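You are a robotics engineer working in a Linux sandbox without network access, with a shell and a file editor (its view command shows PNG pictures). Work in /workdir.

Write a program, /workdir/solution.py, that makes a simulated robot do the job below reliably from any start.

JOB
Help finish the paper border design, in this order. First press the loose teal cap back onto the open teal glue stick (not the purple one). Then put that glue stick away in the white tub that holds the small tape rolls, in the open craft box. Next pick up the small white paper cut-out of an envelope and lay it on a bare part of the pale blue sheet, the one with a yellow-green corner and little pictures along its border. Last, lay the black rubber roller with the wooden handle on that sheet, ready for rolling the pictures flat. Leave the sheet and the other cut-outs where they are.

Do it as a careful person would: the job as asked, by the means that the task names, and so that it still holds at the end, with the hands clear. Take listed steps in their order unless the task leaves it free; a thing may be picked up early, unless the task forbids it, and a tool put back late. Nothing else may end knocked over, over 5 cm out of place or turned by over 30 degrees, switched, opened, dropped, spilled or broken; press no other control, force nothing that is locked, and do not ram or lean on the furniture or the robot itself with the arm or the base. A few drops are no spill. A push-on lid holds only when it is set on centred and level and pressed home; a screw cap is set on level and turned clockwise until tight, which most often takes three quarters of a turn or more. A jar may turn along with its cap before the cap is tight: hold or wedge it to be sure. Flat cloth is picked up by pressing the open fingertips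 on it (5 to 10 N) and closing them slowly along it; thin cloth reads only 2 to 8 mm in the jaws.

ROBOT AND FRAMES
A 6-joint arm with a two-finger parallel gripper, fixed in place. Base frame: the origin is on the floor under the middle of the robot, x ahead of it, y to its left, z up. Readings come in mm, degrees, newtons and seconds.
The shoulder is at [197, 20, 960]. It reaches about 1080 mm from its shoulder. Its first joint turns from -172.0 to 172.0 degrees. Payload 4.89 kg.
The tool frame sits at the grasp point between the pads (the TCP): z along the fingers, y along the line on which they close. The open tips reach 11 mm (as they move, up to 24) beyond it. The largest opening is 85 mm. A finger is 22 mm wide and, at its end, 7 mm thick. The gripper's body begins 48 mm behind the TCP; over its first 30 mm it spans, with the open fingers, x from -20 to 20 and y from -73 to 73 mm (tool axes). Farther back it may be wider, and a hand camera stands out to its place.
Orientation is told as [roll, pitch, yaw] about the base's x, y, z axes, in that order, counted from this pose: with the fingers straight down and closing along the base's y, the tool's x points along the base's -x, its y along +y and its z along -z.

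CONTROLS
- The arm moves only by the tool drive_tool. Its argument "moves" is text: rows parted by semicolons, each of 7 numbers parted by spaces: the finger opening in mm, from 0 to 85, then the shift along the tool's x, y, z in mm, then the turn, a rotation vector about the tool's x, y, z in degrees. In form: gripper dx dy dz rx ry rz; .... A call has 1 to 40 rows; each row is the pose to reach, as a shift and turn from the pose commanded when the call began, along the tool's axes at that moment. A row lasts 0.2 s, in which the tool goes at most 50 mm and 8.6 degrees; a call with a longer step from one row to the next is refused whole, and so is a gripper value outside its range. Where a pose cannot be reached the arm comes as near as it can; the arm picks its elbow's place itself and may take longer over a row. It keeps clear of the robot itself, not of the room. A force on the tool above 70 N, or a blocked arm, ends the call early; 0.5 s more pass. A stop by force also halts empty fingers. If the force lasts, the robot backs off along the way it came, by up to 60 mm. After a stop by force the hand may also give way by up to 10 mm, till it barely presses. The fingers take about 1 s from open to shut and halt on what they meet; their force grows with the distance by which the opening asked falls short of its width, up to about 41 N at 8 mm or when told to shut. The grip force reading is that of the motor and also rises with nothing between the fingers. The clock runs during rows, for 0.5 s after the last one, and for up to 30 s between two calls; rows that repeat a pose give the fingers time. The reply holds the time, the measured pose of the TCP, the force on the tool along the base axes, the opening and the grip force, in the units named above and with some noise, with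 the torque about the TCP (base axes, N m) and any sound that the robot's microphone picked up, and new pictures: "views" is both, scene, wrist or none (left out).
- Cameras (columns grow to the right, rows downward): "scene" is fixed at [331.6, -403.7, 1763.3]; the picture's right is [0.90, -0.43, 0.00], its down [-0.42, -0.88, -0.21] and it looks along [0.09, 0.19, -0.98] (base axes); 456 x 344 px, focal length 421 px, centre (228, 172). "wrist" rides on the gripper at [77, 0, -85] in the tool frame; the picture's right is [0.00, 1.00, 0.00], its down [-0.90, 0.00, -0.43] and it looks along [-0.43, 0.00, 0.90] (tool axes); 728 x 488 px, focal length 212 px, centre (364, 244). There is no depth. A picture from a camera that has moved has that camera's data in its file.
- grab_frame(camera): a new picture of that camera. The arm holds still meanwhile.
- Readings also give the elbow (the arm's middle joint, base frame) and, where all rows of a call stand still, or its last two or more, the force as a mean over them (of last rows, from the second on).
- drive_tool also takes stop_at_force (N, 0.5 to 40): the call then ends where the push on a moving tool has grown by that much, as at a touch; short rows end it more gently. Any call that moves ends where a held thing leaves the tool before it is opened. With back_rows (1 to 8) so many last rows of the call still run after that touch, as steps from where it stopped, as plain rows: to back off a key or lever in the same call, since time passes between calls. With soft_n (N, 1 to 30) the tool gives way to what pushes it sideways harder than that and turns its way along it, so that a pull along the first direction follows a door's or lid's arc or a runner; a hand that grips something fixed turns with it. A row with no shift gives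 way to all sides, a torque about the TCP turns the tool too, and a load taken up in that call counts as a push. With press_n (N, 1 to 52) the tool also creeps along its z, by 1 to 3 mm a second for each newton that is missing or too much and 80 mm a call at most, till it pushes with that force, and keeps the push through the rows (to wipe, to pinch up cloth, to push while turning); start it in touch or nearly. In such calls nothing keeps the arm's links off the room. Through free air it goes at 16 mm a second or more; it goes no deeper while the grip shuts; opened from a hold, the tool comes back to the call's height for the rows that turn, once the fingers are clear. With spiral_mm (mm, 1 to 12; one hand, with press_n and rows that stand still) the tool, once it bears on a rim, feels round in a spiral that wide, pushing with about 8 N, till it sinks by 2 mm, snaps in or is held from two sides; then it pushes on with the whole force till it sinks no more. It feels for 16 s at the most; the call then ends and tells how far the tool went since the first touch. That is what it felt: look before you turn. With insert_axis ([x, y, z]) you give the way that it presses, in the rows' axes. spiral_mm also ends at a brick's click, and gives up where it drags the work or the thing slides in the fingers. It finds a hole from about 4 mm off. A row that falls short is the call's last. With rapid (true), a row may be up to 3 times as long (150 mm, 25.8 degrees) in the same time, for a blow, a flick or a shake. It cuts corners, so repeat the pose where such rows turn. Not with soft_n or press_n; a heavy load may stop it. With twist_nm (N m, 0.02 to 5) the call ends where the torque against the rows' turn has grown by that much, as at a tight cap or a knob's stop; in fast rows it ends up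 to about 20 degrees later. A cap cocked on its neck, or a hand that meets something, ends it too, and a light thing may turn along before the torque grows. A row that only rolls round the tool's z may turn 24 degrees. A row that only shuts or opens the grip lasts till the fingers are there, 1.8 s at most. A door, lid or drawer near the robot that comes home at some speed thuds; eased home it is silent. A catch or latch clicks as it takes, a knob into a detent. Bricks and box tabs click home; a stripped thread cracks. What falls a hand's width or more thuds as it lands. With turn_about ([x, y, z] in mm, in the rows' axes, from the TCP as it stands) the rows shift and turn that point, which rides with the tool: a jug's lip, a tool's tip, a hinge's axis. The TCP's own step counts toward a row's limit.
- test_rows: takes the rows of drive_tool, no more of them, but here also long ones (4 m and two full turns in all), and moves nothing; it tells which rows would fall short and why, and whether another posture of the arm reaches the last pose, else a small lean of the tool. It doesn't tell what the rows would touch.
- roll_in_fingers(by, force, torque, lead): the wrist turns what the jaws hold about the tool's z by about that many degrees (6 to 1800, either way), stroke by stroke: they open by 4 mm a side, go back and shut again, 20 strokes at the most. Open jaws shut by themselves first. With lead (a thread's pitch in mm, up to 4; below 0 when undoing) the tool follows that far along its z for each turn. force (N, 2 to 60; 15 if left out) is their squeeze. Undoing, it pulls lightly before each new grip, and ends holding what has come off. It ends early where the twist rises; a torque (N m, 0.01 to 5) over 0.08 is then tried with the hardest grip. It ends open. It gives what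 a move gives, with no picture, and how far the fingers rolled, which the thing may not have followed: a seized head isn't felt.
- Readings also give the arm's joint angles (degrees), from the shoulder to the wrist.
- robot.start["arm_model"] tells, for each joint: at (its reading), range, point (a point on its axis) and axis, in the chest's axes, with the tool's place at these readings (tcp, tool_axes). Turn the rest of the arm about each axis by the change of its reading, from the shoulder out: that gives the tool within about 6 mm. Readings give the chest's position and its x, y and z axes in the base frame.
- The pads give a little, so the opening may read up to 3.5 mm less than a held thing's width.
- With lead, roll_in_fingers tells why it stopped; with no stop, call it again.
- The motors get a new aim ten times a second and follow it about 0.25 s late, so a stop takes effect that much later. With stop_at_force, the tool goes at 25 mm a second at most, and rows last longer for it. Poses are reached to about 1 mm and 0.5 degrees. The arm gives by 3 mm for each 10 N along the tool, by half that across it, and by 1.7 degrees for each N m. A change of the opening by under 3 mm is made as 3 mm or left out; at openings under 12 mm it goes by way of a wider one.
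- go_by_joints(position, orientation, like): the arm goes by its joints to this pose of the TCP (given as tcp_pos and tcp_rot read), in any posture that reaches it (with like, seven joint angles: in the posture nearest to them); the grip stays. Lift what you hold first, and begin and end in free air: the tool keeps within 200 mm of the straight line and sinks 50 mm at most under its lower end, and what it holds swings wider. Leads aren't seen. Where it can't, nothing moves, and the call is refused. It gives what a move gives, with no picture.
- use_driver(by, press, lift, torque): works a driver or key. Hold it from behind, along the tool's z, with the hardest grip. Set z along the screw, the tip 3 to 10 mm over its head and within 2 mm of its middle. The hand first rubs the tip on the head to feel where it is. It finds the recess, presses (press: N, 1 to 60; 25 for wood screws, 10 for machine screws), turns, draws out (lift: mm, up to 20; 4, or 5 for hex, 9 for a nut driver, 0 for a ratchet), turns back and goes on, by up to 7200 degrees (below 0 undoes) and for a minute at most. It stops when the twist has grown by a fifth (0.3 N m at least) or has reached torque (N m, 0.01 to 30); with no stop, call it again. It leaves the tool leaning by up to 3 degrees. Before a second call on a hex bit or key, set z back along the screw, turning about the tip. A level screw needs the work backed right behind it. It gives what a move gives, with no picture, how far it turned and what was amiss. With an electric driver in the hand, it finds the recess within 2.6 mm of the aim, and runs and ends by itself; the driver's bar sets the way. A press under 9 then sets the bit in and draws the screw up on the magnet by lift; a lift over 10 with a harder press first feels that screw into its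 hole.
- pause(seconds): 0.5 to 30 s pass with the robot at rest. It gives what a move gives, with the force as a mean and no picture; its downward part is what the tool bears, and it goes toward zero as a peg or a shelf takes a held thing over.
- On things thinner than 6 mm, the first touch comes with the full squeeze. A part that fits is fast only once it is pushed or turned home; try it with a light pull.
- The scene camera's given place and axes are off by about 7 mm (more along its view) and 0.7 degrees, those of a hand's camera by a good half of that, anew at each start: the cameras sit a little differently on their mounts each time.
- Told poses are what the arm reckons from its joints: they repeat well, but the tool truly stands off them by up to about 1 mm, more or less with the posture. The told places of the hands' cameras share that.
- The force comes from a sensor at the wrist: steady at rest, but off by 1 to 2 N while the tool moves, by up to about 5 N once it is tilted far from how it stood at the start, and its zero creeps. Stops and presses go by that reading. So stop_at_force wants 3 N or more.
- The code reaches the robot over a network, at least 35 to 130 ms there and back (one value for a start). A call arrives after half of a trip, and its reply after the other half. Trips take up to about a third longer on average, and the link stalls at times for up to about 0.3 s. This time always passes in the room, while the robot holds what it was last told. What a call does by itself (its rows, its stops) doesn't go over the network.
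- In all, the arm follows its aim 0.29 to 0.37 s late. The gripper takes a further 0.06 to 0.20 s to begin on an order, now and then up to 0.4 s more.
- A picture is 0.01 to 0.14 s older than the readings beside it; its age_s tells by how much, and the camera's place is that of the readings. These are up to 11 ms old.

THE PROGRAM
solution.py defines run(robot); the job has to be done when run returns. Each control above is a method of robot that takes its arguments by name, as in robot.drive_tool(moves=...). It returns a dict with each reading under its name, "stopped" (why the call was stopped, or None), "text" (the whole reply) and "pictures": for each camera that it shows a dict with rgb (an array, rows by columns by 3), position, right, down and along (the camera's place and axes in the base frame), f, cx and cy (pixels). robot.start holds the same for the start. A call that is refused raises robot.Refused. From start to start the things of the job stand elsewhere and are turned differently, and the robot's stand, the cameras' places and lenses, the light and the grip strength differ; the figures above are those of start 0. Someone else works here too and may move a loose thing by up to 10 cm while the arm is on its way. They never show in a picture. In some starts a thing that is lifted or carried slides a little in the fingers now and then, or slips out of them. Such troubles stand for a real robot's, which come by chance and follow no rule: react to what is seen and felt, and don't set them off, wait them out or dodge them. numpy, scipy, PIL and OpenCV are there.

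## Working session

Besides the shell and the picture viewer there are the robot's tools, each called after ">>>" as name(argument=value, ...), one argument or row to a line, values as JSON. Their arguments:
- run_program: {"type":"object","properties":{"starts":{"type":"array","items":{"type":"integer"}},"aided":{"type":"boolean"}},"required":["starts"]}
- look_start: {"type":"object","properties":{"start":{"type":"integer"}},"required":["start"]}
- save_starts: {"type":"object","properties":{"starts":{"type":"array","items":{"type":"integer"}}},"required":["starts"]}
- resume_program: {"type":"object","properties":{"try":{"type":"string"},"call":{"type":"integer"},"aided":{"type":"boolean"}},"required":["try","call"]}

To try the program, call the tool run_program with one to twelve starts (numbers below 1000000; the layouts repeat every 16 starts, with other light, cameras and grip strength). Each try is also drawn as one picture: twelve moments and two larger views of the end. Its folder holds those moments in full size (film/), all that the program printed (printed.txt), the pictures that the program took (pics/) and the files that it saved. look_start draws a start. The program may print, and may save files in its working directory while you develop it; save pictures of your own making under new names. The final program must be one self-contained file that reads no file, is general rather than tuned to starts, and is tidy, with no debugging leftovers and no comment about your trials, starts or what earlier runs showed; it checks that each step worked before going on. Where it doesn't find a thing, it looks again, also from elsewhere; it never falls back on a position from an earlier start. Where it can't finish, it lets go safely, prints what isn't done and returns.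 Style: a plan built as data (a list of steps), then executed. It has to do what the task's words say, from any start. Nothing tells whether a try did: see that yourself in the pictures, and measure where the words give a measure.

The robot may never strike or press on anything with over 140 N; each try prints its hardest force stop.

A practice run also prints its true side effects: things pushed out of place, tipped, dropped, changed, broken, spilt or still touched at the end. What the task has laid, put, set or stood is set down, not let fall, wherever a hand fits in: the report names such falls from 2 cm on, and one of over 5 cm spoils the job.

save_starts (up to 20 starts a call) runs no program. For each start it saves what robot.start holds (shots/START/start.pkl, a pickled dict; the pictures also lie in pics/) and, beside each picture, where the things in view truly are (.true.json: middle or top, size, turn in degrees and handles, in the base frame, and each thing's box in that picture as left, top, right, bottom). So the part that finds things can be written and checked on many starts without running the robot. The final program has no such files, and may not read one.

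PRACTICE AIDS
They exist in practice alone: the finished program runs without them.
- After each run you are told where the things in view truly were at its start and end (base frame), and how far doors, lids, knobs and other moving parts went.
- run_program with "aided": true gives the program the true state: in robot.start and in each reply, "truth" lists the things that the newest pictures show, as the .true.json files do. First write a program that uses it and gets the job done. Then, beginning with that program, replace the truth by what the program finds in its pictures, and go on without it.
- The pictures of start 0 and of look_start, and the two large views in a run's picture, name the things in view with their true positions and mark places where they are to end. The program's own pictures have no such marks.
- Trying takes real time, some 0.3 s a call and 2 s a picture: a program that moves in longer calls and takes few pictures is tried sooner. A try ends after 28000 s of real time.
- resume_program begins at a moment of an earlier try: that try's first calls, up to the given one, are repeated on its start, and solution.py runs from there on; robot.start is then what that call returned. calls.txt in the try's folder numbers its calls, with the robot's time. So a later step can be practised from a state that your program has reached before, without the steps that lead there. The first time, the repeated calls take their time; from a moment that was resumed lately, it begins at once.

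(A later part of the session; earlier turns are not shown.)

```bash
cd /workdir && ls && wc -l src/*.py solution.py && cat src/e_job.py
```

```text
build.py
dev.py
dev_drop.py
dev_flip.py
dev_once.py
dev_stress.py
dump.py
e1.py
ed.py
exp1.py
exp10.py
exp11.py
exp2.py
exp3.py
exp4.py
exp5.py
exp6.py
exp7.py
exp8.py
exp9.py
lg.py
lib0.py
m.py
mont.py
pics
rp.py
runs
shots
sl.py
solution.py
src
src_016
src_017
src_024
start0
t1.py
t_cache.py
t_cal.py
t_cal2.py
t_dbg.py
t_inv.py
t_inv2.py
t_inv3.py
t_inv4.py
t_map.py
t_ortho.py
t_plan.py
t_pur.py
t_r2.py
t_rol.py
t_route.py
t_see.py
t_see2.py
t_tall.py
t_tip.py
t_tow.py
t_tub.py
t_yaw.py
v
vis.py
   395 src/a_base.py
   490 src/b_see.py
   176 src/c_arm.py
   180 src/d_plan.py
   757 src/e_job.py
    17 src/z_dev.py
  2024 solution.py
  4039 total
# ---------------------------------------------------------------- the job

AT_HANDLE = 38.0          # opening of the jaws beside the roller's handle
AT_ROD = 44.0             # and beside the cap or the glue stick

# What the fingers hold: its outline and a point of it in the tool frame, the hand's angles at which it
# is level, and how its ends lay in the picture when it was gripped.
Held = namedtuple('Held', 'name width body point angles offsets', defaults=(None,) * 4)


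# The room to the rim of the sheet's bare part, the envelope's spot on it, and the ways in which the roller fits on it.
Sheet = namedtuple('Sheet', 'room spot rollers prints gaps')


class Job:
    """The actions of the plan.  Each one looks first, acts, and raises Trouble unless it worked."""

    def __init__(self, robot):
        self.robot, self.arm = robot, Arm(robot)
        self.z = self.table = self.chart = self.sheet = self.held = self.roller_goal = None
        self.views, self.surveys = [], 0
        self.places, self.falls = {}, {}    # by name: things as last seen, and where they left the fingers
        self.cap_is_on = False

    # ------------------------------------------------------------ looking

    def survey(self):
        """Picture the table from above; each further survey looks from other places."""
        arm = self.arm
        z = arm.ceiling - 320.0 if self.z is None else self.z
        points = survey_points(self.robot.start['pictures']['scene'], z, 3 + self.surveys % 2)
        points = min(points, points[::-1], key=lambda way: apart(way[0], arm.pose.position))
        distance = (405.0, 350.0, 330.0)[self.surveys % 3]
        self.views = [arm.look(point, distance, 0.6 * outward(point), grip=None if self.held else WIDE)
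                      for point in points]
        self.surveys += 1

    def find_table(self):
        self.z = calibrate(self.views, self.arm.mount, find_table_height(self.views), False)
        self.arm.ceiling = self.z + 235.0
        self.draw_chart()

    def draw_chart(self):
        self.table = find_table(self.views, self.z)
        chart = self.chart = Chart(self.views, self.table, self.z)
        towers = chart.distance(chart.towers)
        self.arm.crowded = lambda pose: hand_room(chart, towers, [pose]) < 10.0

    def calibrate_camera(self):
        """Turn the camera over the small things, touch the bare table, and fit the camera's mount."""
        arm, chart = self.arm, self.chart
        scraps = cv2.morphologyEx(np.uint8(chart.clutter), cv2.MORPH_TOPHAT, disc(22)) > 0
        points, tall = chart.grid.points(self.z), chart.distance(chart.tall)
        handy = self.table.holds(points, 120.0) & (radius_of(points) < 780.0)
        variety = blur(cv2.Canny(255 * np.uint8(scraps), 50, 150), 30.0)
        middle = points[np.unravel_index((variety * (handy & (tall > 150.0))).argmax(), tall.shape)]
        for turn in (-115.0, 0.0, 115.0):
            arm.travel(Pose(middle + 150.0 * UP, np.array([0.0, 0.0, swing(middle) + turn])),
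                       None if turn < 0 else self.z + 150.0, look=True)
            self.views.append(arm.view)
        self.z = calibrate(self.views, arm.mount, self.z, False)
        self.draw_chart()
        spot = self.bare_spot(middle, 45.0, 140.0)
        pose = Pose.placing(TIPS, spot, arm.pose.angles)
        arm.travel(pose.shifted(24.0 * UP), self.z + 130.0, grip=0.0)
        if not arm.feel(pose.shifted(-24.0 * UP), 3.0, 3.0):
            raise Trouble('the table is not where the pictures put it')
        self.z = arm.pose.position[2] - TIP - 0.2
        arm.ceiling = self.z + 235.0
        arm.lift(110.0, grip=WIDE)
        calibrate(self.views, arm.mount, self.z, True)
        self.draw_chart()

    def tall_things(self, chart):
        """The cells of what could be knocked over; the teal stick counts where it now stands."""
        stick = self.places.get('glue stick')
        return chart.tall | (chart.covered(stick.body(), 4.0) if stick and stick.standing else False)

    def ground(self):
        """What lies and stands on the table now, but for the thing in the fingers."""
        chart, roller = self.chart, self.places.get('roller')
        under = chart.covered(roller.footprint(), 10.0) if roller else np.zeros(chart.grid.shape, bool)
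        clutter = chart.clutter & ~under
        if self.sheet:
            clutter &= self.sheet.room < -4.0
        if self.held and self.held.name == 'roller':
            under[:] = False
        return Ground(chart, clutter | under, opened(clutter, 10) | under, self.tall_things(chart))

    def bare_spot(self, near, gap, headroom):
        """The place on bare table nearest to a point, with that gap to all things and more to the large ones."""
        ground, points = self.ground(), self.chart.grid.points(self.z)
        lacks = (gap - ground.scraps, headroom - ground.tall, headroom - 40.0 - ground.bulky,
                 1.5 * headroom - ground.towers, 90.0 - self.table.inside(points), radius_of(points) - 800.0)
        cost = np.linalg.norm((points - near)[..., :2], axis=-1) + 20.0 * np.maximum(lacks, 0.0).sum(0)
        return points[np.unravel_index(cost.argmin(), cost.shape)]

    def look_about(self, point, distance, spread):
        """Two pictures from either side of a point, from where nothing tall hides it."""
        chart, point = self.chart, at_height(point, self.z)
        tall = chart.distance(chart.tall & ~chart.covered(point[None], 26.0))

        def clear_sight(turn):
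            line = point + np.outer([-70.0, -45.0, 45.0, 70.0], heading(outward(point) + turn + 90))
            return min(chart.grid.read(tall, line).min(), 15.0) - 0.05 * abs(turn)

        yaw = outward(point) + max(range(-75, 76, 15), key=clear_sight)
        sides = sorted((point + side * spread * heading(yaw + 90) for side in (-1, 1)),
                       key=lambda side: apart(side, self.arm.pose.position))
        grip = None if self.held else WIDE
        return [self.arm.look(sides[0], distance, yaw, grip=grip),
                self.arm.look(sides[1], distance, yaw, self.arm.pose.position[2], grip)]

    def locate(self, name, guess, close_look):
        """Find a thing: where it fell or was last seen, where the survey suggests, and then in new surveys."""
        last = self.falls.get(name, self.places[name][0] if self.places.get(name) else None)
        for attempt in range(4):
            if attempt > 1:
                self.survey()
            if attempt == 1 and name in self.falls:
                continue
            for point in guess()[:3] if attempt else [] if last is None else [last]:
                found = close_look(point)
                if found and apart(found[0], point) > 45.0:
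                    found = close_look(found[0])
                if found:
                    self.places[name] = found
                    return found
        self.places.pop(name, None)
        raise Trouble(f'the {name} is nowhere to be seen')

    def locate_rod(self, name, length, other=None):
        def pick_from(views, grid, least, rises):
            rods = find_rods(views, grid, self.z, length, least, rises)
            return [rod for rod in rods if not other or apart(rod.centre, other.centre) > 22.0]

        def guess():
            rods = pick_from(self.views, self.chart.grid, 0.15, rises[::2])
            return [rod.centre for k, rod in enumerate(rods)
                    if all(apart(rod.centre, better.centre) > 30.0 for better in rods[:k])]

        def close_look(point):
            views = self.look_about(point, *((200.0, 80.0) if length == CAP_HEIGHT else (260.0, 140.0)))
            rod = next(iter(pick_from(views, Grid.around(point, 170.0, 2.0), 0.5, rises)), None)
            if rod and rod.standing and length != STICK_HEIGHT:
                rod = settle_rod(views, rod)
            return rod and turned_right_way(views, rod)

        rises = (0.0, 14.0, 35.0) if name in self.falls else (0.0,)
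        return self.locate(name, guess, close_look)

    def note_roller(self):
        """Note where the roller lies, to keep clear of it."""
        self.places['roller'] = find_roller(self.views, self.chart.grid, self.z, self.chart.top)

    # ------------------------------------------------------------ holding

    def roomy_yaw(self, point, wish, pitch=0.0):
        """The yaw nearest to `wish` at which the open fingers have room beside a cap or stick.

        A pitched hand leans across the arm: leaning along it would bring the forearm down onto the table.
        """
        chart = self.chart
        distance = chart.distance(chart.tall & ~chart.covered(point[None], 23.0))
        balls = np.vstack([FINGERS, HAND]) if pitch else FINGERS

        def merit(yaw):
            room = hand_room(chart, distance, [Pose.placing(TIPS * pitch / 90.0, point, [0.0, pitch, yaw])], balls)
            return min(room, 25.0) - 0.03 * abs(yaw - wish)

        return max((yaw for yaw in wish + np.arange(-270.0, 271.0, 5.0)
                    if wrist_allows(yaw, point) and pitch * abs(heading(yaw) @ heading(swing(point))) < 35.0), key=merit)

    def check_grip(self):
        held = self.held
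        if abs(self.arm.opening - held.width) > max(0.2 * held.width, 0.8):
            self.held, self.falls[held.name] = None, at_height(self.arm.earlier.outer(TIPS), self.z)
            raise Trouble(f'the {held.name} is not in the fingers')

    def grip_rod(self, name):
        self.arm.jaws(30.0, 10.0, look=True)
        self.held = Held(name, 2 * ROD_RADIUS)
        self.check_grip()
        self.places.pop(name, None)

    def take_standing(self, name, rod, depth):
        """Grip a standing cap or stick with the fingertips that far below its top, and note how it is held."""
        arm, half = self.arm, rod.length / 2 * UP
        yaw = self.roomy_yaw(rod.centre, outward(rod.centre))
        for _ in range(2):
            hover = arm.upright(TIPS, rod.centre + half + 14.0 * UP, yaw)
            arm.travel(hover, max(hover.position[2] + 25.0, self.z + 135.0), grip=50.0, look=True)
            seen = settle_rod([arm.view], rod, True)
            if share_within(arm.view, 'teal', seen.body()) < 0.3:
                raise Trouble(f'the {name} has been moved')
            rod, shift = seen, apart(seen.centre, rod.centre)
            if shift < 4.0:
                break
        if arm.feel(arm.upright(TIPS, rod.centre + half - depth * UP, yaw)):
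            raise Trouble(f'the fingers met something beside the {name}')
        self.grip_rod(name)
        rod = settle_rod([arm.view], rod._replace(centre=at_height(arm.pose.outer(TIPS), rod.centre[2])), True)
        self.held = self.held._replace(body=arm.pose.inner(rod.body()), point=arm.pose.inner(rod.centre - half),
                                       angles=arm.pose.angles, offsets=end_offsets(arm.view, rod.body()))

    def take_across(self, name, rod, grasp, angles):
        """Grip a cap or stick across its middle; `angles` are the hand's when it is to be set down."""
        arm = self.arm
        arm.travel(grasp.shifted(-45.0 * grasp.axes[:, 2]), self.z + 150.0, grip=AT_ROD - 4.0, look=True)
        if DEBUG or 1: print('   across',name,[round(share_within(arm.view,l,rod.body()),2) for l in ('teal','deep')])
        if share_within(arm.view, 'teal', rod.body()) < 0.08:
            raise Trouble(f'the {name} has been moved')
        arm.feel(grasp, 3.0, 4.0)
        if np.linalg.norm(arm.pose.position - grasp.position) > 7.0:
            raise Trouble(f'the fingers met something beside the {name}')
        self.grip_rod(name)
        self.held = self.held._replace(body=grasp.inner(rod.body()), point=grasp.inner(rod.centre), angles=angles)

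    def take_lying(self, name, rod):
        """Grip a lying or leaning cap or stick from above."""
        yaw = swing(rod.centre) + wrap(angle_of(rod.axis) - swing(rod.centre), 180.0)
        grasp = self.arm.upright(TIPS - 10.0 * UP, rod.centre, yaw)
        slope = np.degrees(np.arcsin(rod.axis[2])) * np.sign(rod.axis @ heading(yaw))
        self.take_across(name, rod, grasp, grasp.angles + [0.0, slope, 0.0])

    def take_aslant(self, name, rod):
        """Grip a standing stick from one side, draw it back and swing the hand over until the stick is level."""
        yaw = self.roomy_yaw(rod.centre, swing(rod.centre) + 90.0, 60.0)
        self.take_across(name, rod, Pose.placing(TIPS - 6.0 * UP, rod.centre, [0.0, 60.0, yaw]), [0.0, -30.0, yaw])
        spot = rod.centre + 50.0 * (heading(yaw) + UP)
        self.arm.follow([self.holding(rod.centre + 10.0 * UP, yaw, 90.0)]
                        + [self.holding(spot, yaw, tilt) for tilt in np.linspace(90.0, 0.0, 13)], step=18.0)
        self.check_grip()

    def holding(self, target, yaw, tilt=0.0):
        """The pose at which the noted point of the held thing is at `target`."""
        return Pose.placing(self.held.point, target, [self.held.angles[0], self.held.angles[1] + tilt, yaw])

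    def resting(self, spot, yaw):
        """The pose at which the held thing rests on a spot."""
        pose = self.holding(spot, np.clip(yaw, swing(spot) - WRIST_RANGE, swing(spot) + WRIST_RANGE))
        return pose.shifted((spot[2] - pose.outer(self.held.body)[:, 2].min()) * UP)

    def carry(self, goal, **options):
        """Lift the held thing and bring it low over the table until it is above its place at the pose `goal`."""
        arm = self.arm
        way = [arm.raised(pose, 0.0) for pose in self.ground().route(arm.pose, goal, self.held.body)]
        arm.follow(arm.between(way[:1], 15.0, 8.0) + way[1:], **options)
        self.check_grip()

    def lower(self, goal):
        """Lower the held thing until it touches; give how far above the pose `goal` that was."""
        self.arm.feel(goal.shifted(-7.0 * UP), 3.0)
        self.check_grip()
        return self.arm.pose.position[2] - goal.position[2]

    def let_go(self, opening):
        arm = self.arm
        arm.jaws(self.held.width + 4.0, opening)
        self.falls.pop(self.held.name, None)
        self.held = None
        arm.follow([arm.raised(arm.pose.shifted(-45.0 * arm.pose.axes[:, 2]), 0.0)], step=15.0)

    def set_down(self, spot, yaw):
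        """Put the held thing on a spot of the table, to be found and taken there afresh."""
< truncated lines 336-532 >
...envelope

    def find_sheet(self):
        """Find the sheet's bare part, and a spot on it for the envelope that leaves room for the roller."""
        if self.sheet:
            return
        chart = seen = self.chart
        for attempt in range(3):
            if attempt:
                self.survey()
                seen = Chart(self.views, self.table, self.z, chart.grid)
            bare = seen.bare_sheet()
            if bare is not None:
                break
        else:
            raise Trouble('the sheet is nowhere to be seen')
        room = -chart.distance(bare)
        rollers, prints, gaps = roller_places(chart, room, chart.distance(chart.tall))
        spots = chart.grid.points(self.z)[::3, ::3][room[::3, ::3] > min(36.0, room.max() - 6.0)]
        spot = max(spots, key=lambda spot: min(chart.grid.read(room, spot)[0] - 33.0,
                                               gaps_beside(prints, gaps, spot).max()))
        self.sheet = Sheet(room, spot, rollers, prints, gaps)

    def find_envelope(self):
        def guess():
            found = find_envelope(self.views, self.chart.grid, self.z)
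            return [found.centre] if found else []

        def close_look(point):
            view = self.arm.look(point, 235.0, np.clip(self.arm.pose.angles[2], swing(point) - 90, swing(point) + 90),
                                 grip=WIDE)
            return find_envelope([view], Grid.around(point, 150.0, 1.0), self.z)

        return self.locate('envelope', guess, close_look)

    def slide_envelope(self):
        """Slide the envelope under the shut fingertips until its end juts over the table's edge."""
        arm = self.arm
        for _ in range(4):
            envelope = self.find_envelope()
            if self.table.beyond(envelope.centre) > -60.0:
                self.see_edge(arm.view, envelope.centre)
            jut = self.table.beyond(envelope.centre) + ENVELOPE_LENGTH / 2
            if abs(jut - OVERHANG) < 3.5 and abs(wrap(envelope.angle - self.table.edge.angle, 180.0)) < 12.0:
                return
            path = self.way_to_edge(envelope)
            arm.travel(path[0].shifted(45.0 * UP), self.z + 150.0, grip=40.0, look=True)
            if not self.still_there(envelope):
                continue
            arm.follow([path[0].shifted(10.0 * UP)], grip=0.0)
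            arm.jaws(0.0)
            if not arm.feel(path[0].shifted(-6.0 * UP), 3.0, 3.0):
                raise Trouble('the fingertips do not reach the envelope')
            arm.follow(path, step=12.0, turn=6.0, press_n=4.0)
            arm.lift(25.0, step=8.0)
            self.places['envelope'] = Flat(at_height(path[-1].position, self.z), self.table.edge.angle)
        raise Trouble('the envelope does not come to the edge')

    def still_there(self, envelope):
        """Whether the last picture shows white paper all over the envelope's place."""
        view = self.arm.view
        inside, outside = (view.sample(view.blue, rectangle(*envelope, ENVELOPE_LENGTH - less, ENVELOPE_WIDTH - less, 6)[None])
                           for less in (8.0, -8.0))
        return np.mean(inside - outside > 0.08) > 0.6

    def see_edge(self, view, near):
        table = self.table
        edge = find_edge(view, near - table.beyond(near) * heading(table.edge.angle), table.edge.angle)
        if edge:
            shift = (edge.centre - table.edge.centre) @ heading(table.edge.angle + 90)
            self.table = table._replace(edge=edge, sides=np.subtract(table.sides, shift))

    def way_to_edge(self, envelope):
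        """Picture the way from the envelope to the table's edge afresh, and plan the slide."""
        arm, table = self.arm, self.table
        inward = -heading(table.edge.angle)
        foot = envelope.centre + table.beyond(envelope.centre) * inward
        views = [arm.view]
        if apart(foot, envelope.centre) > 60.0:
            across = heading(table.edge.angle + 90)
            middle = (foot + envelope.centre) / 2
            for point in (middle + 70.0 * across, middle - 70.0 * across, foot + 50.0 * inward):
                views.append(arm.look(point, 260.0, arm.pose.angles[2], over=self.z + 175.0))
            self.see_edge(views[-1], foot)
        chart = Chart(views if len(views) > 1 else views + self.views, self.table, self.z)
        clutter = chart.clutter & ~chart.covered(rectangle(*envelope, ENVELOPE_LENGTH, ENVELOPE_WIDTH), 6.0)
        if self.places.get('roller'):
            clutter |= chart.covered(self.places['roller'].footprint(), 0.0)
        return plan_slide(chart, self.table, envelope, chart.distance(clutter),
                          self.chart.grid.read(self.ground().tall, chart.grid.points(self.z)))

    def take_envelope(self):
        """Take the jutting end by its faces, from the side."""
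        arm, envelope, edge = self.arm, self.places['envelope'], self.table.edge
        tips = envelope.centre + (6.0 - self.table.beyond(envelope.centre)) * heading(edge.angle) + 4.0 * UP
        for swivel in (15.0, 0.0, 25.0, -12.0, 35.0, -25.0):
            grasp = Pose.placing(TIPS, tips, sideways(wrap(edge.angle + 180.0) + swivel, 10.0))
            ready = grasp.shifted(-40.0 * grasp.axes[:, 2])
            high = ready.shifted(150.0 * UP)
            way = [Pose(high.position, grasp.angles * [0, 0, 1]), high, ready]
            if arm.can_follow(way + [grasp]):
                break
        else:
            raise Trouble('the arm cannot come at the envelope from the side')
        arm.follow(way, grip=24.0)
        if arm.feel(grasp):
            raise Trouble('the fingers met something at the edge')
        arm.jaws(18.0, 12.0, 0.0)
        self.held = Held('envelope', 1.4)
        self.check_grip()
        arm.lift(25.0, step=8.0)
        self.check_grip()

    def lay_envelope(self):
        """Bring the envelope's far end down onto the sheet, open the fingers and draw them out from under it."""
        arm, chart, spot = self.arm, self.chart, self.sheet.spot
        others = chart.distance(self.tall_things(chart) | chart.clutter & (self.sheet.room < -45.0))
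        steep = Pose(at_height(arm.pose.position, self.z + 165.0), sideways(arm.pose.angles[2] + 90.0, 38.0))

        def release(direction):
            return Pose.placing(TIPS, spot - 16.0 * heading(direction) + 13.5 * UP, sideways(direction, 38.0))

        def merit(direction):
            poses = [release(direction), release(direction).shifted(-40.0 * heading(direction))]
            return min(hand_room(chart, others, poses), 70.0) - 0.1 * abs(direction - steep.angles[2] - 90.0)

        for direction in sorted(outward(spot) + np.arange(-75.0, 76.0, 15.0), key=merit, reverse=True):
            pose = release(direction)
            way = [steep, Pose(at_height(pose.position, steep.position[2]), pose.angles), pose.shifted(18.0 * UP)]
            if arm.can_follow(way + [pose, pose.shifted(-40.0 * heading(direction))]):
                break
        else:
            raise Trouble('the arm cannot bring the envelope to the sheet')
        arm.follow(way, step=35.0)
        self.check_grip()
        arm.feel(pose, 3.0, 4.0)
        arm.jaws(12.0, 12.0)
        self.held, self.places['envelope'] = None, Flat(spot, direction)
        self.falls.pop('envelope', None)
        arm.follow([arm.pose.shifted(-38.0 * heading(direction))], step=6.0)
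        high = arm.raised(arm.pose, self.z + 170.0)
        arm.follow([high, Pose(high.position, high.angles * [0, 0, 1])])

    def check_envelope(self):
        spot = self.places['envelope'].centre
        for distance, turn in ((250.0, 0.0), (215.0, -45.0), (290.0, 45.0)):
            view = self.arm.look(spot, distance, outward(spot) + turn, over=self.z + 165.0, grip=WIDE)
            envelope = find_envelope([view], Grid.around(spot, 110.0, 1.0), self.z, False)
            if envelope and self.chart.grid.read(self.sheet.room, envelope.centre)[0] > 15.0:
                self.places['envelope'] = envelope
                return
        raise Trouble('the envelope does not lie on the bare part of the sheet')

    # ------------------------------------------------------------ the roller

    def find_roller(self, yaw=None):
        def guess():
            found = find_roller(self.views, self.chart.grid, self.z, self.chart.top)
            return [found.drum] if found else []

        def close_look(point):
            known = self.places.get('roller')
            middle = known.spine(CROSSBAR) if known and apart(known.drum, point) < 5.0 else point
            aim = (280.0, outward(point)) if yaw is None else (215.0, yaw)
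            view = self.arm.look(at_height(middle, self.z), *aim, grip=WIDE)
            grid = Grid.around(point, 170.0, 2.0)
            return find_roller([view], grid, self.z, self.table.holds(grid.points(self.z), -25.0))

        return self.locate('roller', guess, close_look)

    def plan_roller(self, roller):
        """A grasp on the handle, next to the frame; where the roller is to lie; and the turn between them."""
        arm, sheet, chart = self.arm, self.sheet, self.chart
        tall = chart.distance(self.tall_things(chart))
        gaps = gaps_beside(sheet.prints, sheet.gaps, self.places['envelope'].centre)
        options = []
        for distance, flip in itertools.product((HANDLE_START + 12.0, HANDLE_START + 28.0), (0.0, 180.0)):
            point = roller.spine(distance)
            yaw = swing(point) + wrap(roller.angle + flip - swing(point))
            lean = np.radians(np.abs(arm.upright(TIPS - 8.0 * UP, point, yaw).angles[:2]))
            dip = (point[2] - self.z - 2.5 - np.sin(lean) @ [AT_HANDLE / 2 + 7.0, 11.0]) / np.cos(lean).prod()
            grasp = arm.upright(TIPS - min(dip, 10.0) * UP, point, yaw)
            room = min(hand_room(chart, tall, [grasp]), 15.0)
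            for goal, gap in zip(sheet.rollers, gaps):
                turn = swing(goal.drum) + wrap(yaw + goal.angle - roller.angle - swing(goal.drum)) - yaw
                if gap > gaps.max() - 12.0 and wrist_allows(yaw, point) and wrist_allows(yaw + turn, goal.spine(distance)):
                    effort = 0.02 * abs(turn) + 0.03 * apart(goal.drum, roller.drum) + 0.5 * distance + 0.04 * flip
                    options.append((gap + 2 * room - effort, grasp, goal, turn))
        if not options:
            raise Trouble('the wrist cannot turn the roller onto the sheet')
        return max(options, key=lambda option: option[0])[1:]

    def take_roller(self):
        arm, roller = self.arm, self.find_roller()
        for _ in range(4):
            earlier, roller = roller, self.find_roller(self.plan_roller(roller)[0].angles[2])
            if apart(earlier.spine(HANDLE_START), roller.spine(HANDLE_START)) < 6.0:
                break
        grasp, goal, turn = self.plan_roller(roller)
        arm.travel(grasp.shifted(-45.0 * grasp.axes[:, 2]), self.z + 130.0, grip=AT_HANDLE, look=True)
        if share_within(arm.view, 'dark', roller.drum_body()) < 0.85:
            raise Trouble('the roller has been moved')
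        if arm.feel(grasp):
            raise Trouble('the fingers met something beside the handle')
        arm.jaws(26.0, 0.0)
        self.held = Held('roller', 2 * HANDLE_RADIUS - 1.0, arm.pose.inner(roller.footprint()),
                         arm.pose.inner(roller.drum), arm.pose.angles)
        self.check_grip()
        self.roller_goal = goal, self.holding(goal.drum, arm.pose.angles[2] + turn)

    def lay_roller(self):
        goal, pose = self.roller_goal
        self.carry(pose)
        self.arm.feel(pose.shifted(-0.5 * UP), 16.0, 4.0)
        self.check_grip()
        self.let_go(AT_HANDLE)
        self.places['roller'] = goal

    def check_roller(self):
        goal = self.places['roller']
        view = self.arm.look(at_height(goal.spine(55.0), self.z), 300.0, self.arm.pose.angles[2], grip=WIDE)
        roller = find_roller([view], Grid.around(goal.drum, 120.0, 2.0), self.z)
        if not roller or self.chart.grid.read(self.sheet.room, roller.footprint()).min() < -25.0:
            raise Trouble('the roller does not lie on the sheet')
        self.places['roller'] = roller

    # ------------------------------------------------------------ after trouble, and at the end

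    def put_down(self):
        """Set down what the fingers still hold, on the nearest bare table."""
        arm = self.arm
        if self.held:
            self.check_grip()
            here = arm.pose.outer(TIPS)
            if self.held.name == 'envelope':
                return self.lay_envelope()
            if self.held.body is not None:
                if here[2] > self.z + 70.0:
                    arm.lift(max(self.z + 125.0 - here[2], 10.0), step=10.0)
                gap = 60.0 if self.held.name == 'roller' else 30.0
                self.set_down(self.bare_spot(here, gap, 95.0), arm.pose.angles[2])

    def clear_hand(self):
        """Open the fingers and rise clear of everything, with the fingers down."""
        arm = self.arm
        if arm.grip < 30.0:
            arm.jaws(max(arm.opening + 12.0, 30.0))
        self.held = None
        if arm.pose.outer(TIPS)[2] < self.z + 60.0 and np.abs(arm.pose.angles[:2]).max() > 30.0:
            arm.follow([arm.pose.shifted(-35.0 * (arm.pose.axes[:, 2] + 0.18 * UP))], step=10.0)
        high = arm.raised(arm.pose, arm.ceiling)
        arm.follow([high, arm.raised(Pose(high.position, high.angles * [0, 0, 1]), arm.ceiling)], step=30.0)


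Step = namedtuple('Step', 'goal tries actions')

PLAN = [
    Step('look over the table', 2, [Job.survey, Job.find_table, Job.calibrate_camera, Job.note_roller]),
    Step('press the cap onto the teal glue stick', 10,
         [Job.find_open_stick, Job.take_cap, Job.set_cap_on, Job.press_cap]),
    Step('put the glue stick in the tape tub', 8, [Job.find_tub, Job.take_stick, Job.put_in_tub, Job.check_stick]),
    Step('lay the envelope on the sheet', 4,
         [Job.find_sheet, Job.slide_envelope, Job.take_envelope, Job.lay_envelope, Job.check_envelope]),
    Step('lay the roller on the sheet', 10, [Job.take_roller, Job.lay_roller, Job.check_roller]),
]


def attempt(job, actions):
    """Run actions in order; tell whether all of them worked."""
    try:
        for action in actions:
            action(job)
    except Trouble as trouble:
        print(f'Trouble: {trouble}.')
        return False
    return True


def back_off(job):
    """Set down what is held and take the hand clear, in spite of further trouble."""
    for action in (Job.put_down, Job.clear_hand):
        any(attempt(job, [action]) for _ in range(3))


def run(robot):
    job = Job(robot)
    for number, step in enumerate(PLAN):
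        for _ in range(step.tries):
            if attempt(job, step.actions):
                print(f'Done: {step.goal}.')
                break
            back_off(job)
        else:
            print('Not done: ' + '; '.join(later.goal for later in PLAN[number:]) + '.')
            return
    back_off(job)
```

```bash
cd /workdir && sed -n 255,460p src/e_job.py
```

```text
        return self.arm.pose.position[2] - goal.position[2]

    def let_go(self, opening):
        arm = self.arm
        arm.jaws(self.held.width + 4.0, opening)
        self.falls.pop(self.held.name, None)
        self.held = None
        arm.follow([arm.raised(arm.pose.shifted(-45.0 * arm.pose.axes[:, 2]), 0.0)], step=15.0)

    def set_down(self, spot, yaw):
        """Put the held thing on a spot of the table, to be found and taken there afresh."""
        name, goal = self.held.name, self.resting(spot, yaw)
        self.carry(goal)
        self.lower(goal)
        self.let_go(AT_ROD)
        self.falls[name] = spot

    def bring_to_open(self, name, rod):
        """Move a fallen cap or stick to where the hand has room to swing, and lay it across the arm."""
        if rod.standing:
            self.take_standing(name, rod, 17.0)
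        else:
            self.take_lying(name, rod)
        spot = self.bare_spot(rod.centre, 35.0, 190.0)
        self.set_down(spot, swing(spot) + np.copysign(90.0, self.arm.pose.angles[2] - swing(rod.centre)))

    def tip_over(self, name, rod):
        """Give a fallen cap or stick a quarter turn toward standing the right way up, swinging the hand sideways."""
        arm, across = self.arm, swing(rod.centre) + 90.0
        foot_side = across if rod.standing else angle_of(-rod.axis)
        yaw = across + wrap(foot_side - across, 180.0)
        pitches = np.linspace(-40.0, 50.0, 13)[::1 if abs(wrap(foot_side - yaw)) < 90.0 else -1]

        def hand(height, pitch):
            return Pose.placing(TIPS - 4.5 * UP, at_height(rod.centre, self.z + height), [0.0, pitch, yaw])

        heights = (rod.length / 2, ROD_RADIUS)[::1 if rod.standing else -1]
        grasp, goal = hand(heights[0], pitches[0]), hand(heights[1], pitches[-1])
        turn = [hand(rod.length / 2 + 16.0, pitch) for pitch in pitches]
        if not arm.can_follow(arm.route(grasp, self.z + 150.0) + turn + [goal]):
            raise Trouble(f'the arm cannot turn the {name} where it lies')
        self.take_across(name, rod, grasp, goal.angles)
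        arm.follow(turn, step=12.0)
        self.lower(goal)
        self.let_go(AT_ROD)
        self.falls[name] = at_height(rod.centre, self.z)
        self.clear_hand()

    def find_upright(self, name, length, other=None):
        """Find the cap or the open stick, and stand it the right way up if it has fallen."""
        for _ in range(7):
            rod = self.locate_rod(name, length, other)
            if rod.axis[2] > 0.7:
                return rod
            in_open = apart(self.bare_spot(rod.centre, 0.0, 170.0), rod.centre) < 25.0
            if in_open and abs(rod.axis @ heading(swing(rod.centre))) < 0.35:
                self.tip_over(name, rod)
            else:
                self.bring_to_open(name, rod)
        raise Trouble(f'the {name} does not come to stand')

    # ------------------------------------------------------------ the cap

    def find_open_stick(self):
        stick = self.places.get('glue stick')
        if stick and not self.cap_is_on and 'cap' in self.falls and apart(self.falls['cap'], stick.centre) < 40.0:
            top = circle(at_height(stick.centre, self.z + CAPPED_HEIGHT + 4.0), 5.0)[None]
            views = self.look_about(stick.centre, 260.0, 140.0)
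            self.cap_is_on = min(view.sample(view.teal, top).mean() for view in views) > 0.5
        if not self.cap_is_on:
            self.find_upright('glue stick', STICK_HEIGHT)

    def take_cap(self):
        if not self.cap_is_on:
            self.take_standing('cap', self.find_upright('cap', CAP_HEIGHT, self.places['glue stick']), 19.0)

    def see_neck(self):
        """Bring the cap beside the open stick; give the middle of its top, seen from above, and the hand's yaw."""
        arm = self.arm
        for _ in range(4):
            stick = self.places['glue stick']
            neck = at_height(stick.centre, self.z + STICK_HEIGHT)
            yaw = self.roomy_yaw(neck, wrap(self.table.edge.angle + 180.0))
            pose = arm.upright(CAMERA + 152.0 * UP, neck, yaw)
            if apart(pose.position, arm.pose.position) > 90.0:
                self.carry(pose)
            arm.travel(pose, pose.position[2], step=25.0, look=True)
            self.check_grip()
            found = centre_of_neck(arm.view, neck)
            if found is None:
                raise Trouble('the glue stick has been moved')
            self.places['glue stick'] = stick._replace(centre=at_height(found, stick.centre[2]))
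            if apart(found, neck) < 5.0:
                return found, yaw
        raise Trouble("the glue stick's top cannot be made out")

    def cap_has_slid(self):
        """Whether the last picture shows the cap's ends elsewhere than when it was gripped."""
        offsets = end_offsets(self.arm.view, self.arm.pose.outer(self.held.body))
        return np.abs(offsets - self.held.offsets).max() > 1.6

    def set_cap_on(self):
        """Hook the tilted cap over the stick's neck and level it as it sinks."""
        if self.cap_is_on:
            return
        arm = self.arm
        entry = [(3.5, 4.0, 16), (3.5, 0.8, 16), (3.5, 0.8, 16), (1.0, 0.8, 16), (-2.0, 0.8, 16), (-2.0, 0.0, 13),
                 (-2.0, -0.7, 10), (-2.0, -1.5, 7), (-2.0, -2.5, 4), (-1.5, -4.0, 1), (0.0, -6.0, 0), (0.0, -8.0, 0)]
        for ahead, aside in ((0, 0), (0, 0), (0, 1.3), (0, -1.3), (1.3, 0), (-1.3, 0)):
            neck, yaw = self.see_neck()
            if self.cap_has_slid():
                raise Trouble('the cap has slid in the fingers')
            neck = neck + ahead * heading(yaw) + aside * heading(yaw + 90)

            def tilted(back, up, tilt):
                return self.holding(neck - back * heading(yaw) + up * UP, yaw, -tilt)

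            arm.follow([tilted(3.5, 32.0, 16), tilted(3.5, 9.0, 16)], step=25.0)
            arm.follow([tilted(3.5, 8.0, 16)])
            arm.follow([tilted(*waypoint) for waypoint in entry], stop_at_force=4.0)
            self.check_grip()
            if arm.pose.outer(self.held.point)[2] < neck[2] - 5.5:
                arm.heard = ''
                arm.feel(tilted(0.0, -17.0, 0), 12.0, 2.0)
                self.cap_is_on = True
                return self.let_go(AT_ROD)
            arm.lift(20.0, step=5.0)
        raise Trouble('the cap does not go onto the neck')

    def press_cap(self):
        """Press on the cap's top with the shut fingertips until it snaps home."""
        arm = self.arm
        top = at_height(self.places['glue stick'].centre, self.z + CAPPED_HEIGHT)
        pose = arm.upright(TIPS, top, arm.pose.angles[2])

        def excess():
            """By how much the cap's top stands higher than that of a capped stick."""
            if not arm.feel(pose.shifted(-5.0 * UP), 3.0, 2.0):
                self.cap_is_on, self.falls['cap'] = False, top
                raise Trouble('the cap is not on the stick')
            return arm.pose.position[2] - pose.position[2]

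        arm.travel(pose.shifted(22.0 * UP), pose.position[2] + 22.0, grip=0.0)
        arm.jaws(0.0)
        if excess() > 8.5:
            cap, self.cap_is_on = Rod(arm.pose.outer(TIPS) - CAP_HEIGHT / 2 * UP, UP, CAP_HEIGHT), False
            arm.lift(20.0, step=10.0)
            self.take_standing('cap', cap, 17.0)
            raise Trouble('the cap sits askew on the neck')
        for force in (15.0, 28.0, 40.0, 52.0):
            if 'snap' not in arm.heard:
                arm.press(force)
        arm.lift(25.0, step=4.0)
        if 'snap' not in arm.heard and excess() > 1.2:
            raise Trouble('the cap has not snapped home')
        arm.lift(20.0)
        self.falls.clear()
        self.places['glue stick'] = Rod(top - CAPPED_HEIGHT / 2 * UP, UP, CAPPED_HEIGHT)

    # ------------------------------------------------------------ the tub

    def find_tub(self):
        def guess():
            return find_rings(self.views, self.chart.grid, self.z, 'navy', 1.0, 0.05, 3)

        def close_look(point):
            view = self.arm.look(at_height(point, self.z), 250.0, outward(point), over=self.z + 165.0,
                                 grip=None if self.held else WIDE)
            return find_tub([view], point, self.z)

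        if 'tub' not in self.places:
            self.locate('tub', guess, close_look)

    def take_stick(self):
        """Take the capped stick, unless it has come to lie in the tub where the fingers do not fit."""
        stick = self.locate_rod('glue stick', CAPPED_HEIGHT)
        try:
            (self.take_aslant if stick.standing else self.take_lying)('glue stick', stick)
        except Trouble:
            if self.held or not self.places['tub'].holds(stick.centre):
                raise
            self.places['glue stick'] = stick
            self.clear_hand()

    def put_in_tub(self):
        """Lay the stick along the tub, on the tape rolls."""
        if not self.held:
            return
        tub, yaw = self.places['tub'], self.arm.pose.angles[2]
        yaws = [yaw + wrap(tub.angle - yaw, 180.0) + turn for turn in (0.0, -180.0, 180.0)]
        goal = self.resting(tub.centre, next(yaw for yaw in yaws if wrist_allows(yaw, tub.centre)))
        self.carry(goal, step=25.0)
        if self.lower(goal) > ROLL_TOP + 2.0:
            del self.places['tub']
            raise Trouble('the glue stick met something above the tape rolls')
        centre = self.arm.pose.outer(self.held.point)
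        self.let_go(36.0)
        self.places['glue stick'] = Rod(centre, heading(tub.angle), CAPPED_HEIGHT)

    def check_stick(self):
        stick = self.places['glue stick']
        view = self.arm.look(stick.centre, 215.0, self.arm.pose.angles[2], grip=WIDE)
        if share_within(view, 'teal', stick.body()) < 0.3:
            self.falls['glue stick'] = stick.centre
            if not self.places['tub'].holds(self.locate_rod('glue stick', CAPPED_HEIGHT).centre):
                raise Trouble('the glue stick is not in the tub')
```

```bash
cd /workdir && cat src/c_arm.py && cat build.py src/z_dev.py dev_drop.py
```

```text
# ---------------------------------------------------------------- the arm

class Pose(namedtuple('Pose', 'position angles')):
    """A pose of the TCP.  The yaw is not wrapped: it counts how far the wrist has turned."""

    @classmethod
    def placing(cls, offset, target, angles):
        """The pose that puts a point of the tool frame at `target`."""
        return cls(target - tool_axes(angles) @ offset, np.array(angles, float))

    @property
    def axes(self):
        return tool_axes(self.angles)

    def shifted(self, by):
        return Pose(self.position + by, self.angles)

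    def outer(self, offsets):
        """Points of the tool frame in the base frame."""
        return self.position + np.asarray(offsets) @ self.axes.T

    def inner(self, points):
        """Points of the base frame in the tool frame."""
        return (points - self.position) @ self.axes


TIPS = np.array([0.0, 0.0, TIP])


def sideways(direction, dip):
    """Angles at which the fingers point along a heading, `dip` below level, one above the other."""
    return np.array([90.0 - dip, 0.0, direction - 90.0])


def wrist_allows(yaw, point):
    return abs(swing(point) - yaw) <= WRIST_RANGE


class Arm:
    def __init__(self, robot):
        self.robot, self.reply, self.grip = robot, robot.start, WIDE
        self.pose = Pose(np.array(robot.start['tcp_pos'], float), np.array(robot.start['tcp_rot'], float))
        self.earlier = self.pose    # where the hand was a moment before the last move ended
        self.shoulder = robot.start['chest position'][2]
        self.mount = np.zeros(6)
        self.ceiling = max(self.pose.position[2], self.shoulder + 90.0)    # a height at which the way is free
        self.crowded = lambda pose: False    # whether the hand, under that height, would be near something high
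        self.heard = ''

    @property
    def opening(self):
        return self.reply['opening']

    def reaches(self, pose):
        fingers = pose.axes[:, 2]
        wrist = pose.position - HAND_LENGTH * fingers
        plane = swing(wrist)
        link = np.cross(fingers, heading(plane + 90))
        joint = wrist - WRIST_LINK * link / np.linalg.norm(link) - at_height(FIRST_AXIS, self.shoulder)
        return np.hypot(joint @ heading(plane), joint[2]) <= STRETCH

    def upright(self, offset, target, yaw):
        """Like Pose.placing with the fingers down; they lean outward only as far as the reach demands."""
        side = np.radians(outward(target) - yaw)
        for lean in np.arange(0.0, 50.0, 1.0):
            pose = Pose.placing(offset, target, [lean * np.sin(side), -lean * np.cos(side), yaw])
            if self.reaches(pose):
                return pose
        raise Trouble('a place is out of reach')

    def raised(self, pose, z):
        """The pose lifted to at least that height, and drawn in as far as the reach demands."""
        pose = pose.shifted(max(z - pose.position[2], 0.0) * UP)
        for _ in range(60):
            if not self.reaches(pose):
                pose = pose.shifted(-4.0 * heading(outward(pose.position)))
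        return pose

    def between(self, poses, step, turn):
        path, last = [], self.pose
        for pose in poses:
            shift, change = pose.position - last.position, pose.angles - last.angles
            count = int(np.ceil(max(np.linalg.norm(shift) / step, np.abs(change).sum() / turn, 1e-6)))
            path += [Pose(last.position + shift * k / count, last.angles + change * k / count)
                     for k in range(1, count + 1)]
            last = pose
        return path

    def rows(self, path, grip):
        turns = Rotation.from_matrix([self.pose.axes.T @ pose.axes for pose in path]).as_rotvec(degrees=True)
        return '; '.join(' '.join(f'{value:.2f}' for value in (grip, *self.pose.inner(pose.position), *turn))
                         for pose, turn in zip(path, turns))

    def drive(self, moves, **options):
        try:
            self.reply = self.robot.drive_tool(moves=moves, **options)
        except self.robot.Refused as refusal:
            raise Trouble(f'a move was refused: {refusal}') from refusal
        angles = np.array(self.reply['tcp_rot'], float)
        angles[2] = self.pose.angles[2] + wrap(angles[2] - self.pose.angles[2])
        self.pose = Pose(np.array(self.reply['tcp_pos'], float), angles)
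        self.heard += str(self.reply.get('heard') or '')
        return self.reply['stopped']

    def follow(self, poses, step=45.0, turn=8.0, grip=None, look=False, **options):
        """Go through poses.  With stop_at_force, tell whether a touch ended the move; other stops are trouble."""
        self.grip = self.grip if grip is None else grip
        path = self.between(poses, step, turn)
        while path:
            turned = [np.abs(pose.angles - self.pose.angles).sum() for pose in path[:37]]
            count = next((k for k, angle in enumerate(turned) if angle > 120.0), len(turned))
            part, path = path[:count], path[count:]
            if 'press_n' in options:
                part = [Pose(at_height(pose.position, self.pose.position[2]), pose.angles) for pose in part]
            if not path:
                part += part[-1:] * (2 if look else 1)
            views = 'wrist' if look and not path else 'none'
            stop = self.drive(self.rows(part, self.grip), views=views, **options)
            reached = np.argmin([np.linalg.norm(pose.position - self.pose.position) for pose in part])
            self.earlier = part[max(reached - 3, 0)]
            if stop and 'force' in stop and 'stop_at_force' in options:
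                return True
            if stop or 'out of reach' in self.reply['text']:
                raise Trouble(f'a move ended early: {stop or "out of reach"}')
            if np.linalg.norm(self.reply['force']) > 15.0:
                raise Trouble('the hand presses on something')
        return False

    def feel(self, pose, force=4.0, step=5.0):
        """Move slowly; tell whether something was touched on the way."""
        return self.follow([pose], step, stop_at_force=force)

    def jaws(self, *openings, look=False):
        self.grip = openings[-1]
        moves = '; '.join(f'{opening:.1f} 0 0 0 0 0 0' for opening in (*openings, self.grip))
        self.drive(moves, views='wrist' if look else 'none')

    def press(self, force):
        self.drive('; '.join([f'{self.grip:.1f} 0 0 0 0 0 0'] * 5), views='none', press_n=force)

    def lift(self, by, **options):
        self.follow([self.raised(self.pose, self.pose.position[2] + by)], **options)

    def route(self, pose, over):
        """Poses that lead up to the height `over`, across and down to a pose."""
        way = [self.raised(self.pose, over), self.raised(pose, over)]
        path = self.between(way, 22.0, 8.0)
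        if over < self.ceiling and any(map(self.crowded, path)):
            return self.route(pose, self.ceiling)
        return (way if all(map(self.reaches, path)) else [self.raised(step, 0.0) for step in path]) + [pose]

    def travel(self, pose, over=None, **options):
        self.follow(self.route(pose, self.ceiling if over is None else over), **options)

    def can_follow(self, poses):
        path = self.between(poses, 150.0, 40.0)
        path = path[::-(-len(path) // 39)] + path[-1:]
        try:
            return 'short' not in self.robot.test_rows(moves=self.rows(path, self.grip))['text']
        except self.robot.Refused:
            return False

    @property
    def view(self):
        """The picture of the last move."""
        return View(self.reply, self.mount)

    def look(self, target, distance, yaw, over=None, grip=None):
        """A picture from straight above a point, or as nearly so as the reach allows."""
        pose = self.upright(CAMERA + distance * UP, target, yaw)
        if self.crowded(pose):
            pose = self.raised(pose, self.ceiling)
        if over is None and apart(pose.position, self.pose.position) < 130.0:
            over = pose.position[2]
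        self.travel(pose, over, grip=grip, look=True)
        return self.view
import glob,sys
final='final' in sys.argv
fs=sorted(glob.glob('/workdir/src/[a-y]_*.py'))
src='\n\n'.join(open(f).read() for f in fs)
if final: src=''.join(l for l in src.splitlines(True) if 'DEBUG' not in l)
else:
    for a in sys.argv[1:]: src+='\n'+open(a).read()
    src+='\n'+open('/workdir/src/z_dev.py').read()
compile(src,'solution.py','exec'); open('/workdir/solution.py','w').write(src); print(len(src.splitlines()),'lines')
# ---- development wrapper: records calls and replies for offline replay
import pickle, traceback, inspect
class _Rec:
    def __init__(s,r): s.r=r; s.start=r.start; s.Refused=r.Refused; s.log=[('start',{},r.start,'')]
    def __getattr__(s,n):
        def f(**k):
            who='<'.join(x.function for x in inspect.stack(0)[2:9] if x.function not in('drive','follow','attempt','run','_run','<listcomp>','travel','<module>'))
            try: r=getattr(s.r,n)(**k)
            except s.r.Refused as e: s.log.append((n,k,str(e),who)); raise
            s.log.append((n,k,r,who)); return r
        return f
_run=run
def run(robot):
    rec=_Rec(robot)
    try: (DEV_RUN if 'DEV_RUN' in globals() else _run)(rec)
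    except Exception: print(traceback.format_exc()[-900:])
    finally: pickle.dump(rec.log,open('log.pkl','wb'))
# forced drops: open the fingers for a moment while something is carried
import inspect as _i
BUDGET={'cap':2,'glue stick':2,'roller':2}; RATE={'cap':1/28,'glue stick':1/14,'roller':1/24}
class _Drop:
    def __init__(s,r):
        s.r=r; s.start=r.start; s.Refused=r.Refused; s.left=dict(BUDGET)
        s.rng=np.random.default_rng(int(abs(r.start['pictures']['scene']['position'][0])*1000)+SEED)
    def __getattr__(s,n): return getattr(s.r,n)
    def drive_tool(s,**k):
        st=_i.stack(0); job=next((f.frame.f_locals['self'] for f in st if isinstance(f.frame.f_locals.get('self'),Job)),None)
        fs=[f.function for f in st]; rows=k['moves'].split('; ')
        if job and job.held and s.left.get(job.held.name) and 'follow' in fs and 'stop_at_force' not in k and 'let_go' not in fs:
            n=int(s.rng.geometric(RATE[job.held.name]))
            if 1<n<len(rows):
                s.left[job.held.name]-=1
                rows=(rows+rows[-1:]*5)[:min(n+4,40)]
                for j in range(n-1,len(rows)): rows[j]='42 '+rows[j].split(' ',1)[1]
                r=s.r.drive_tool(moves='; '.join(rows),views='none'); print('DROP',job.held.name,[f for f in fs[2:6]],np.round(r['tcp_pos']),'call',len(s.r.log))
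                s.r.drive_tool(moves='42 0 0 0 0 0 0; 42 0 0 0 0 0 0; 42 0 0 0 0 0 0',views='none')
                r=dict(s.r.drive_tool(moves='42 0 0 -5 0 0 0',views='none')); r['stopped']='the held thing left the tool'; r['opening']=10.0
                return r
        return s.r.drive_tool(**k)
SEED=1
_real=run
def DEV_RUN(robot): _real(_Drop(robot))
```

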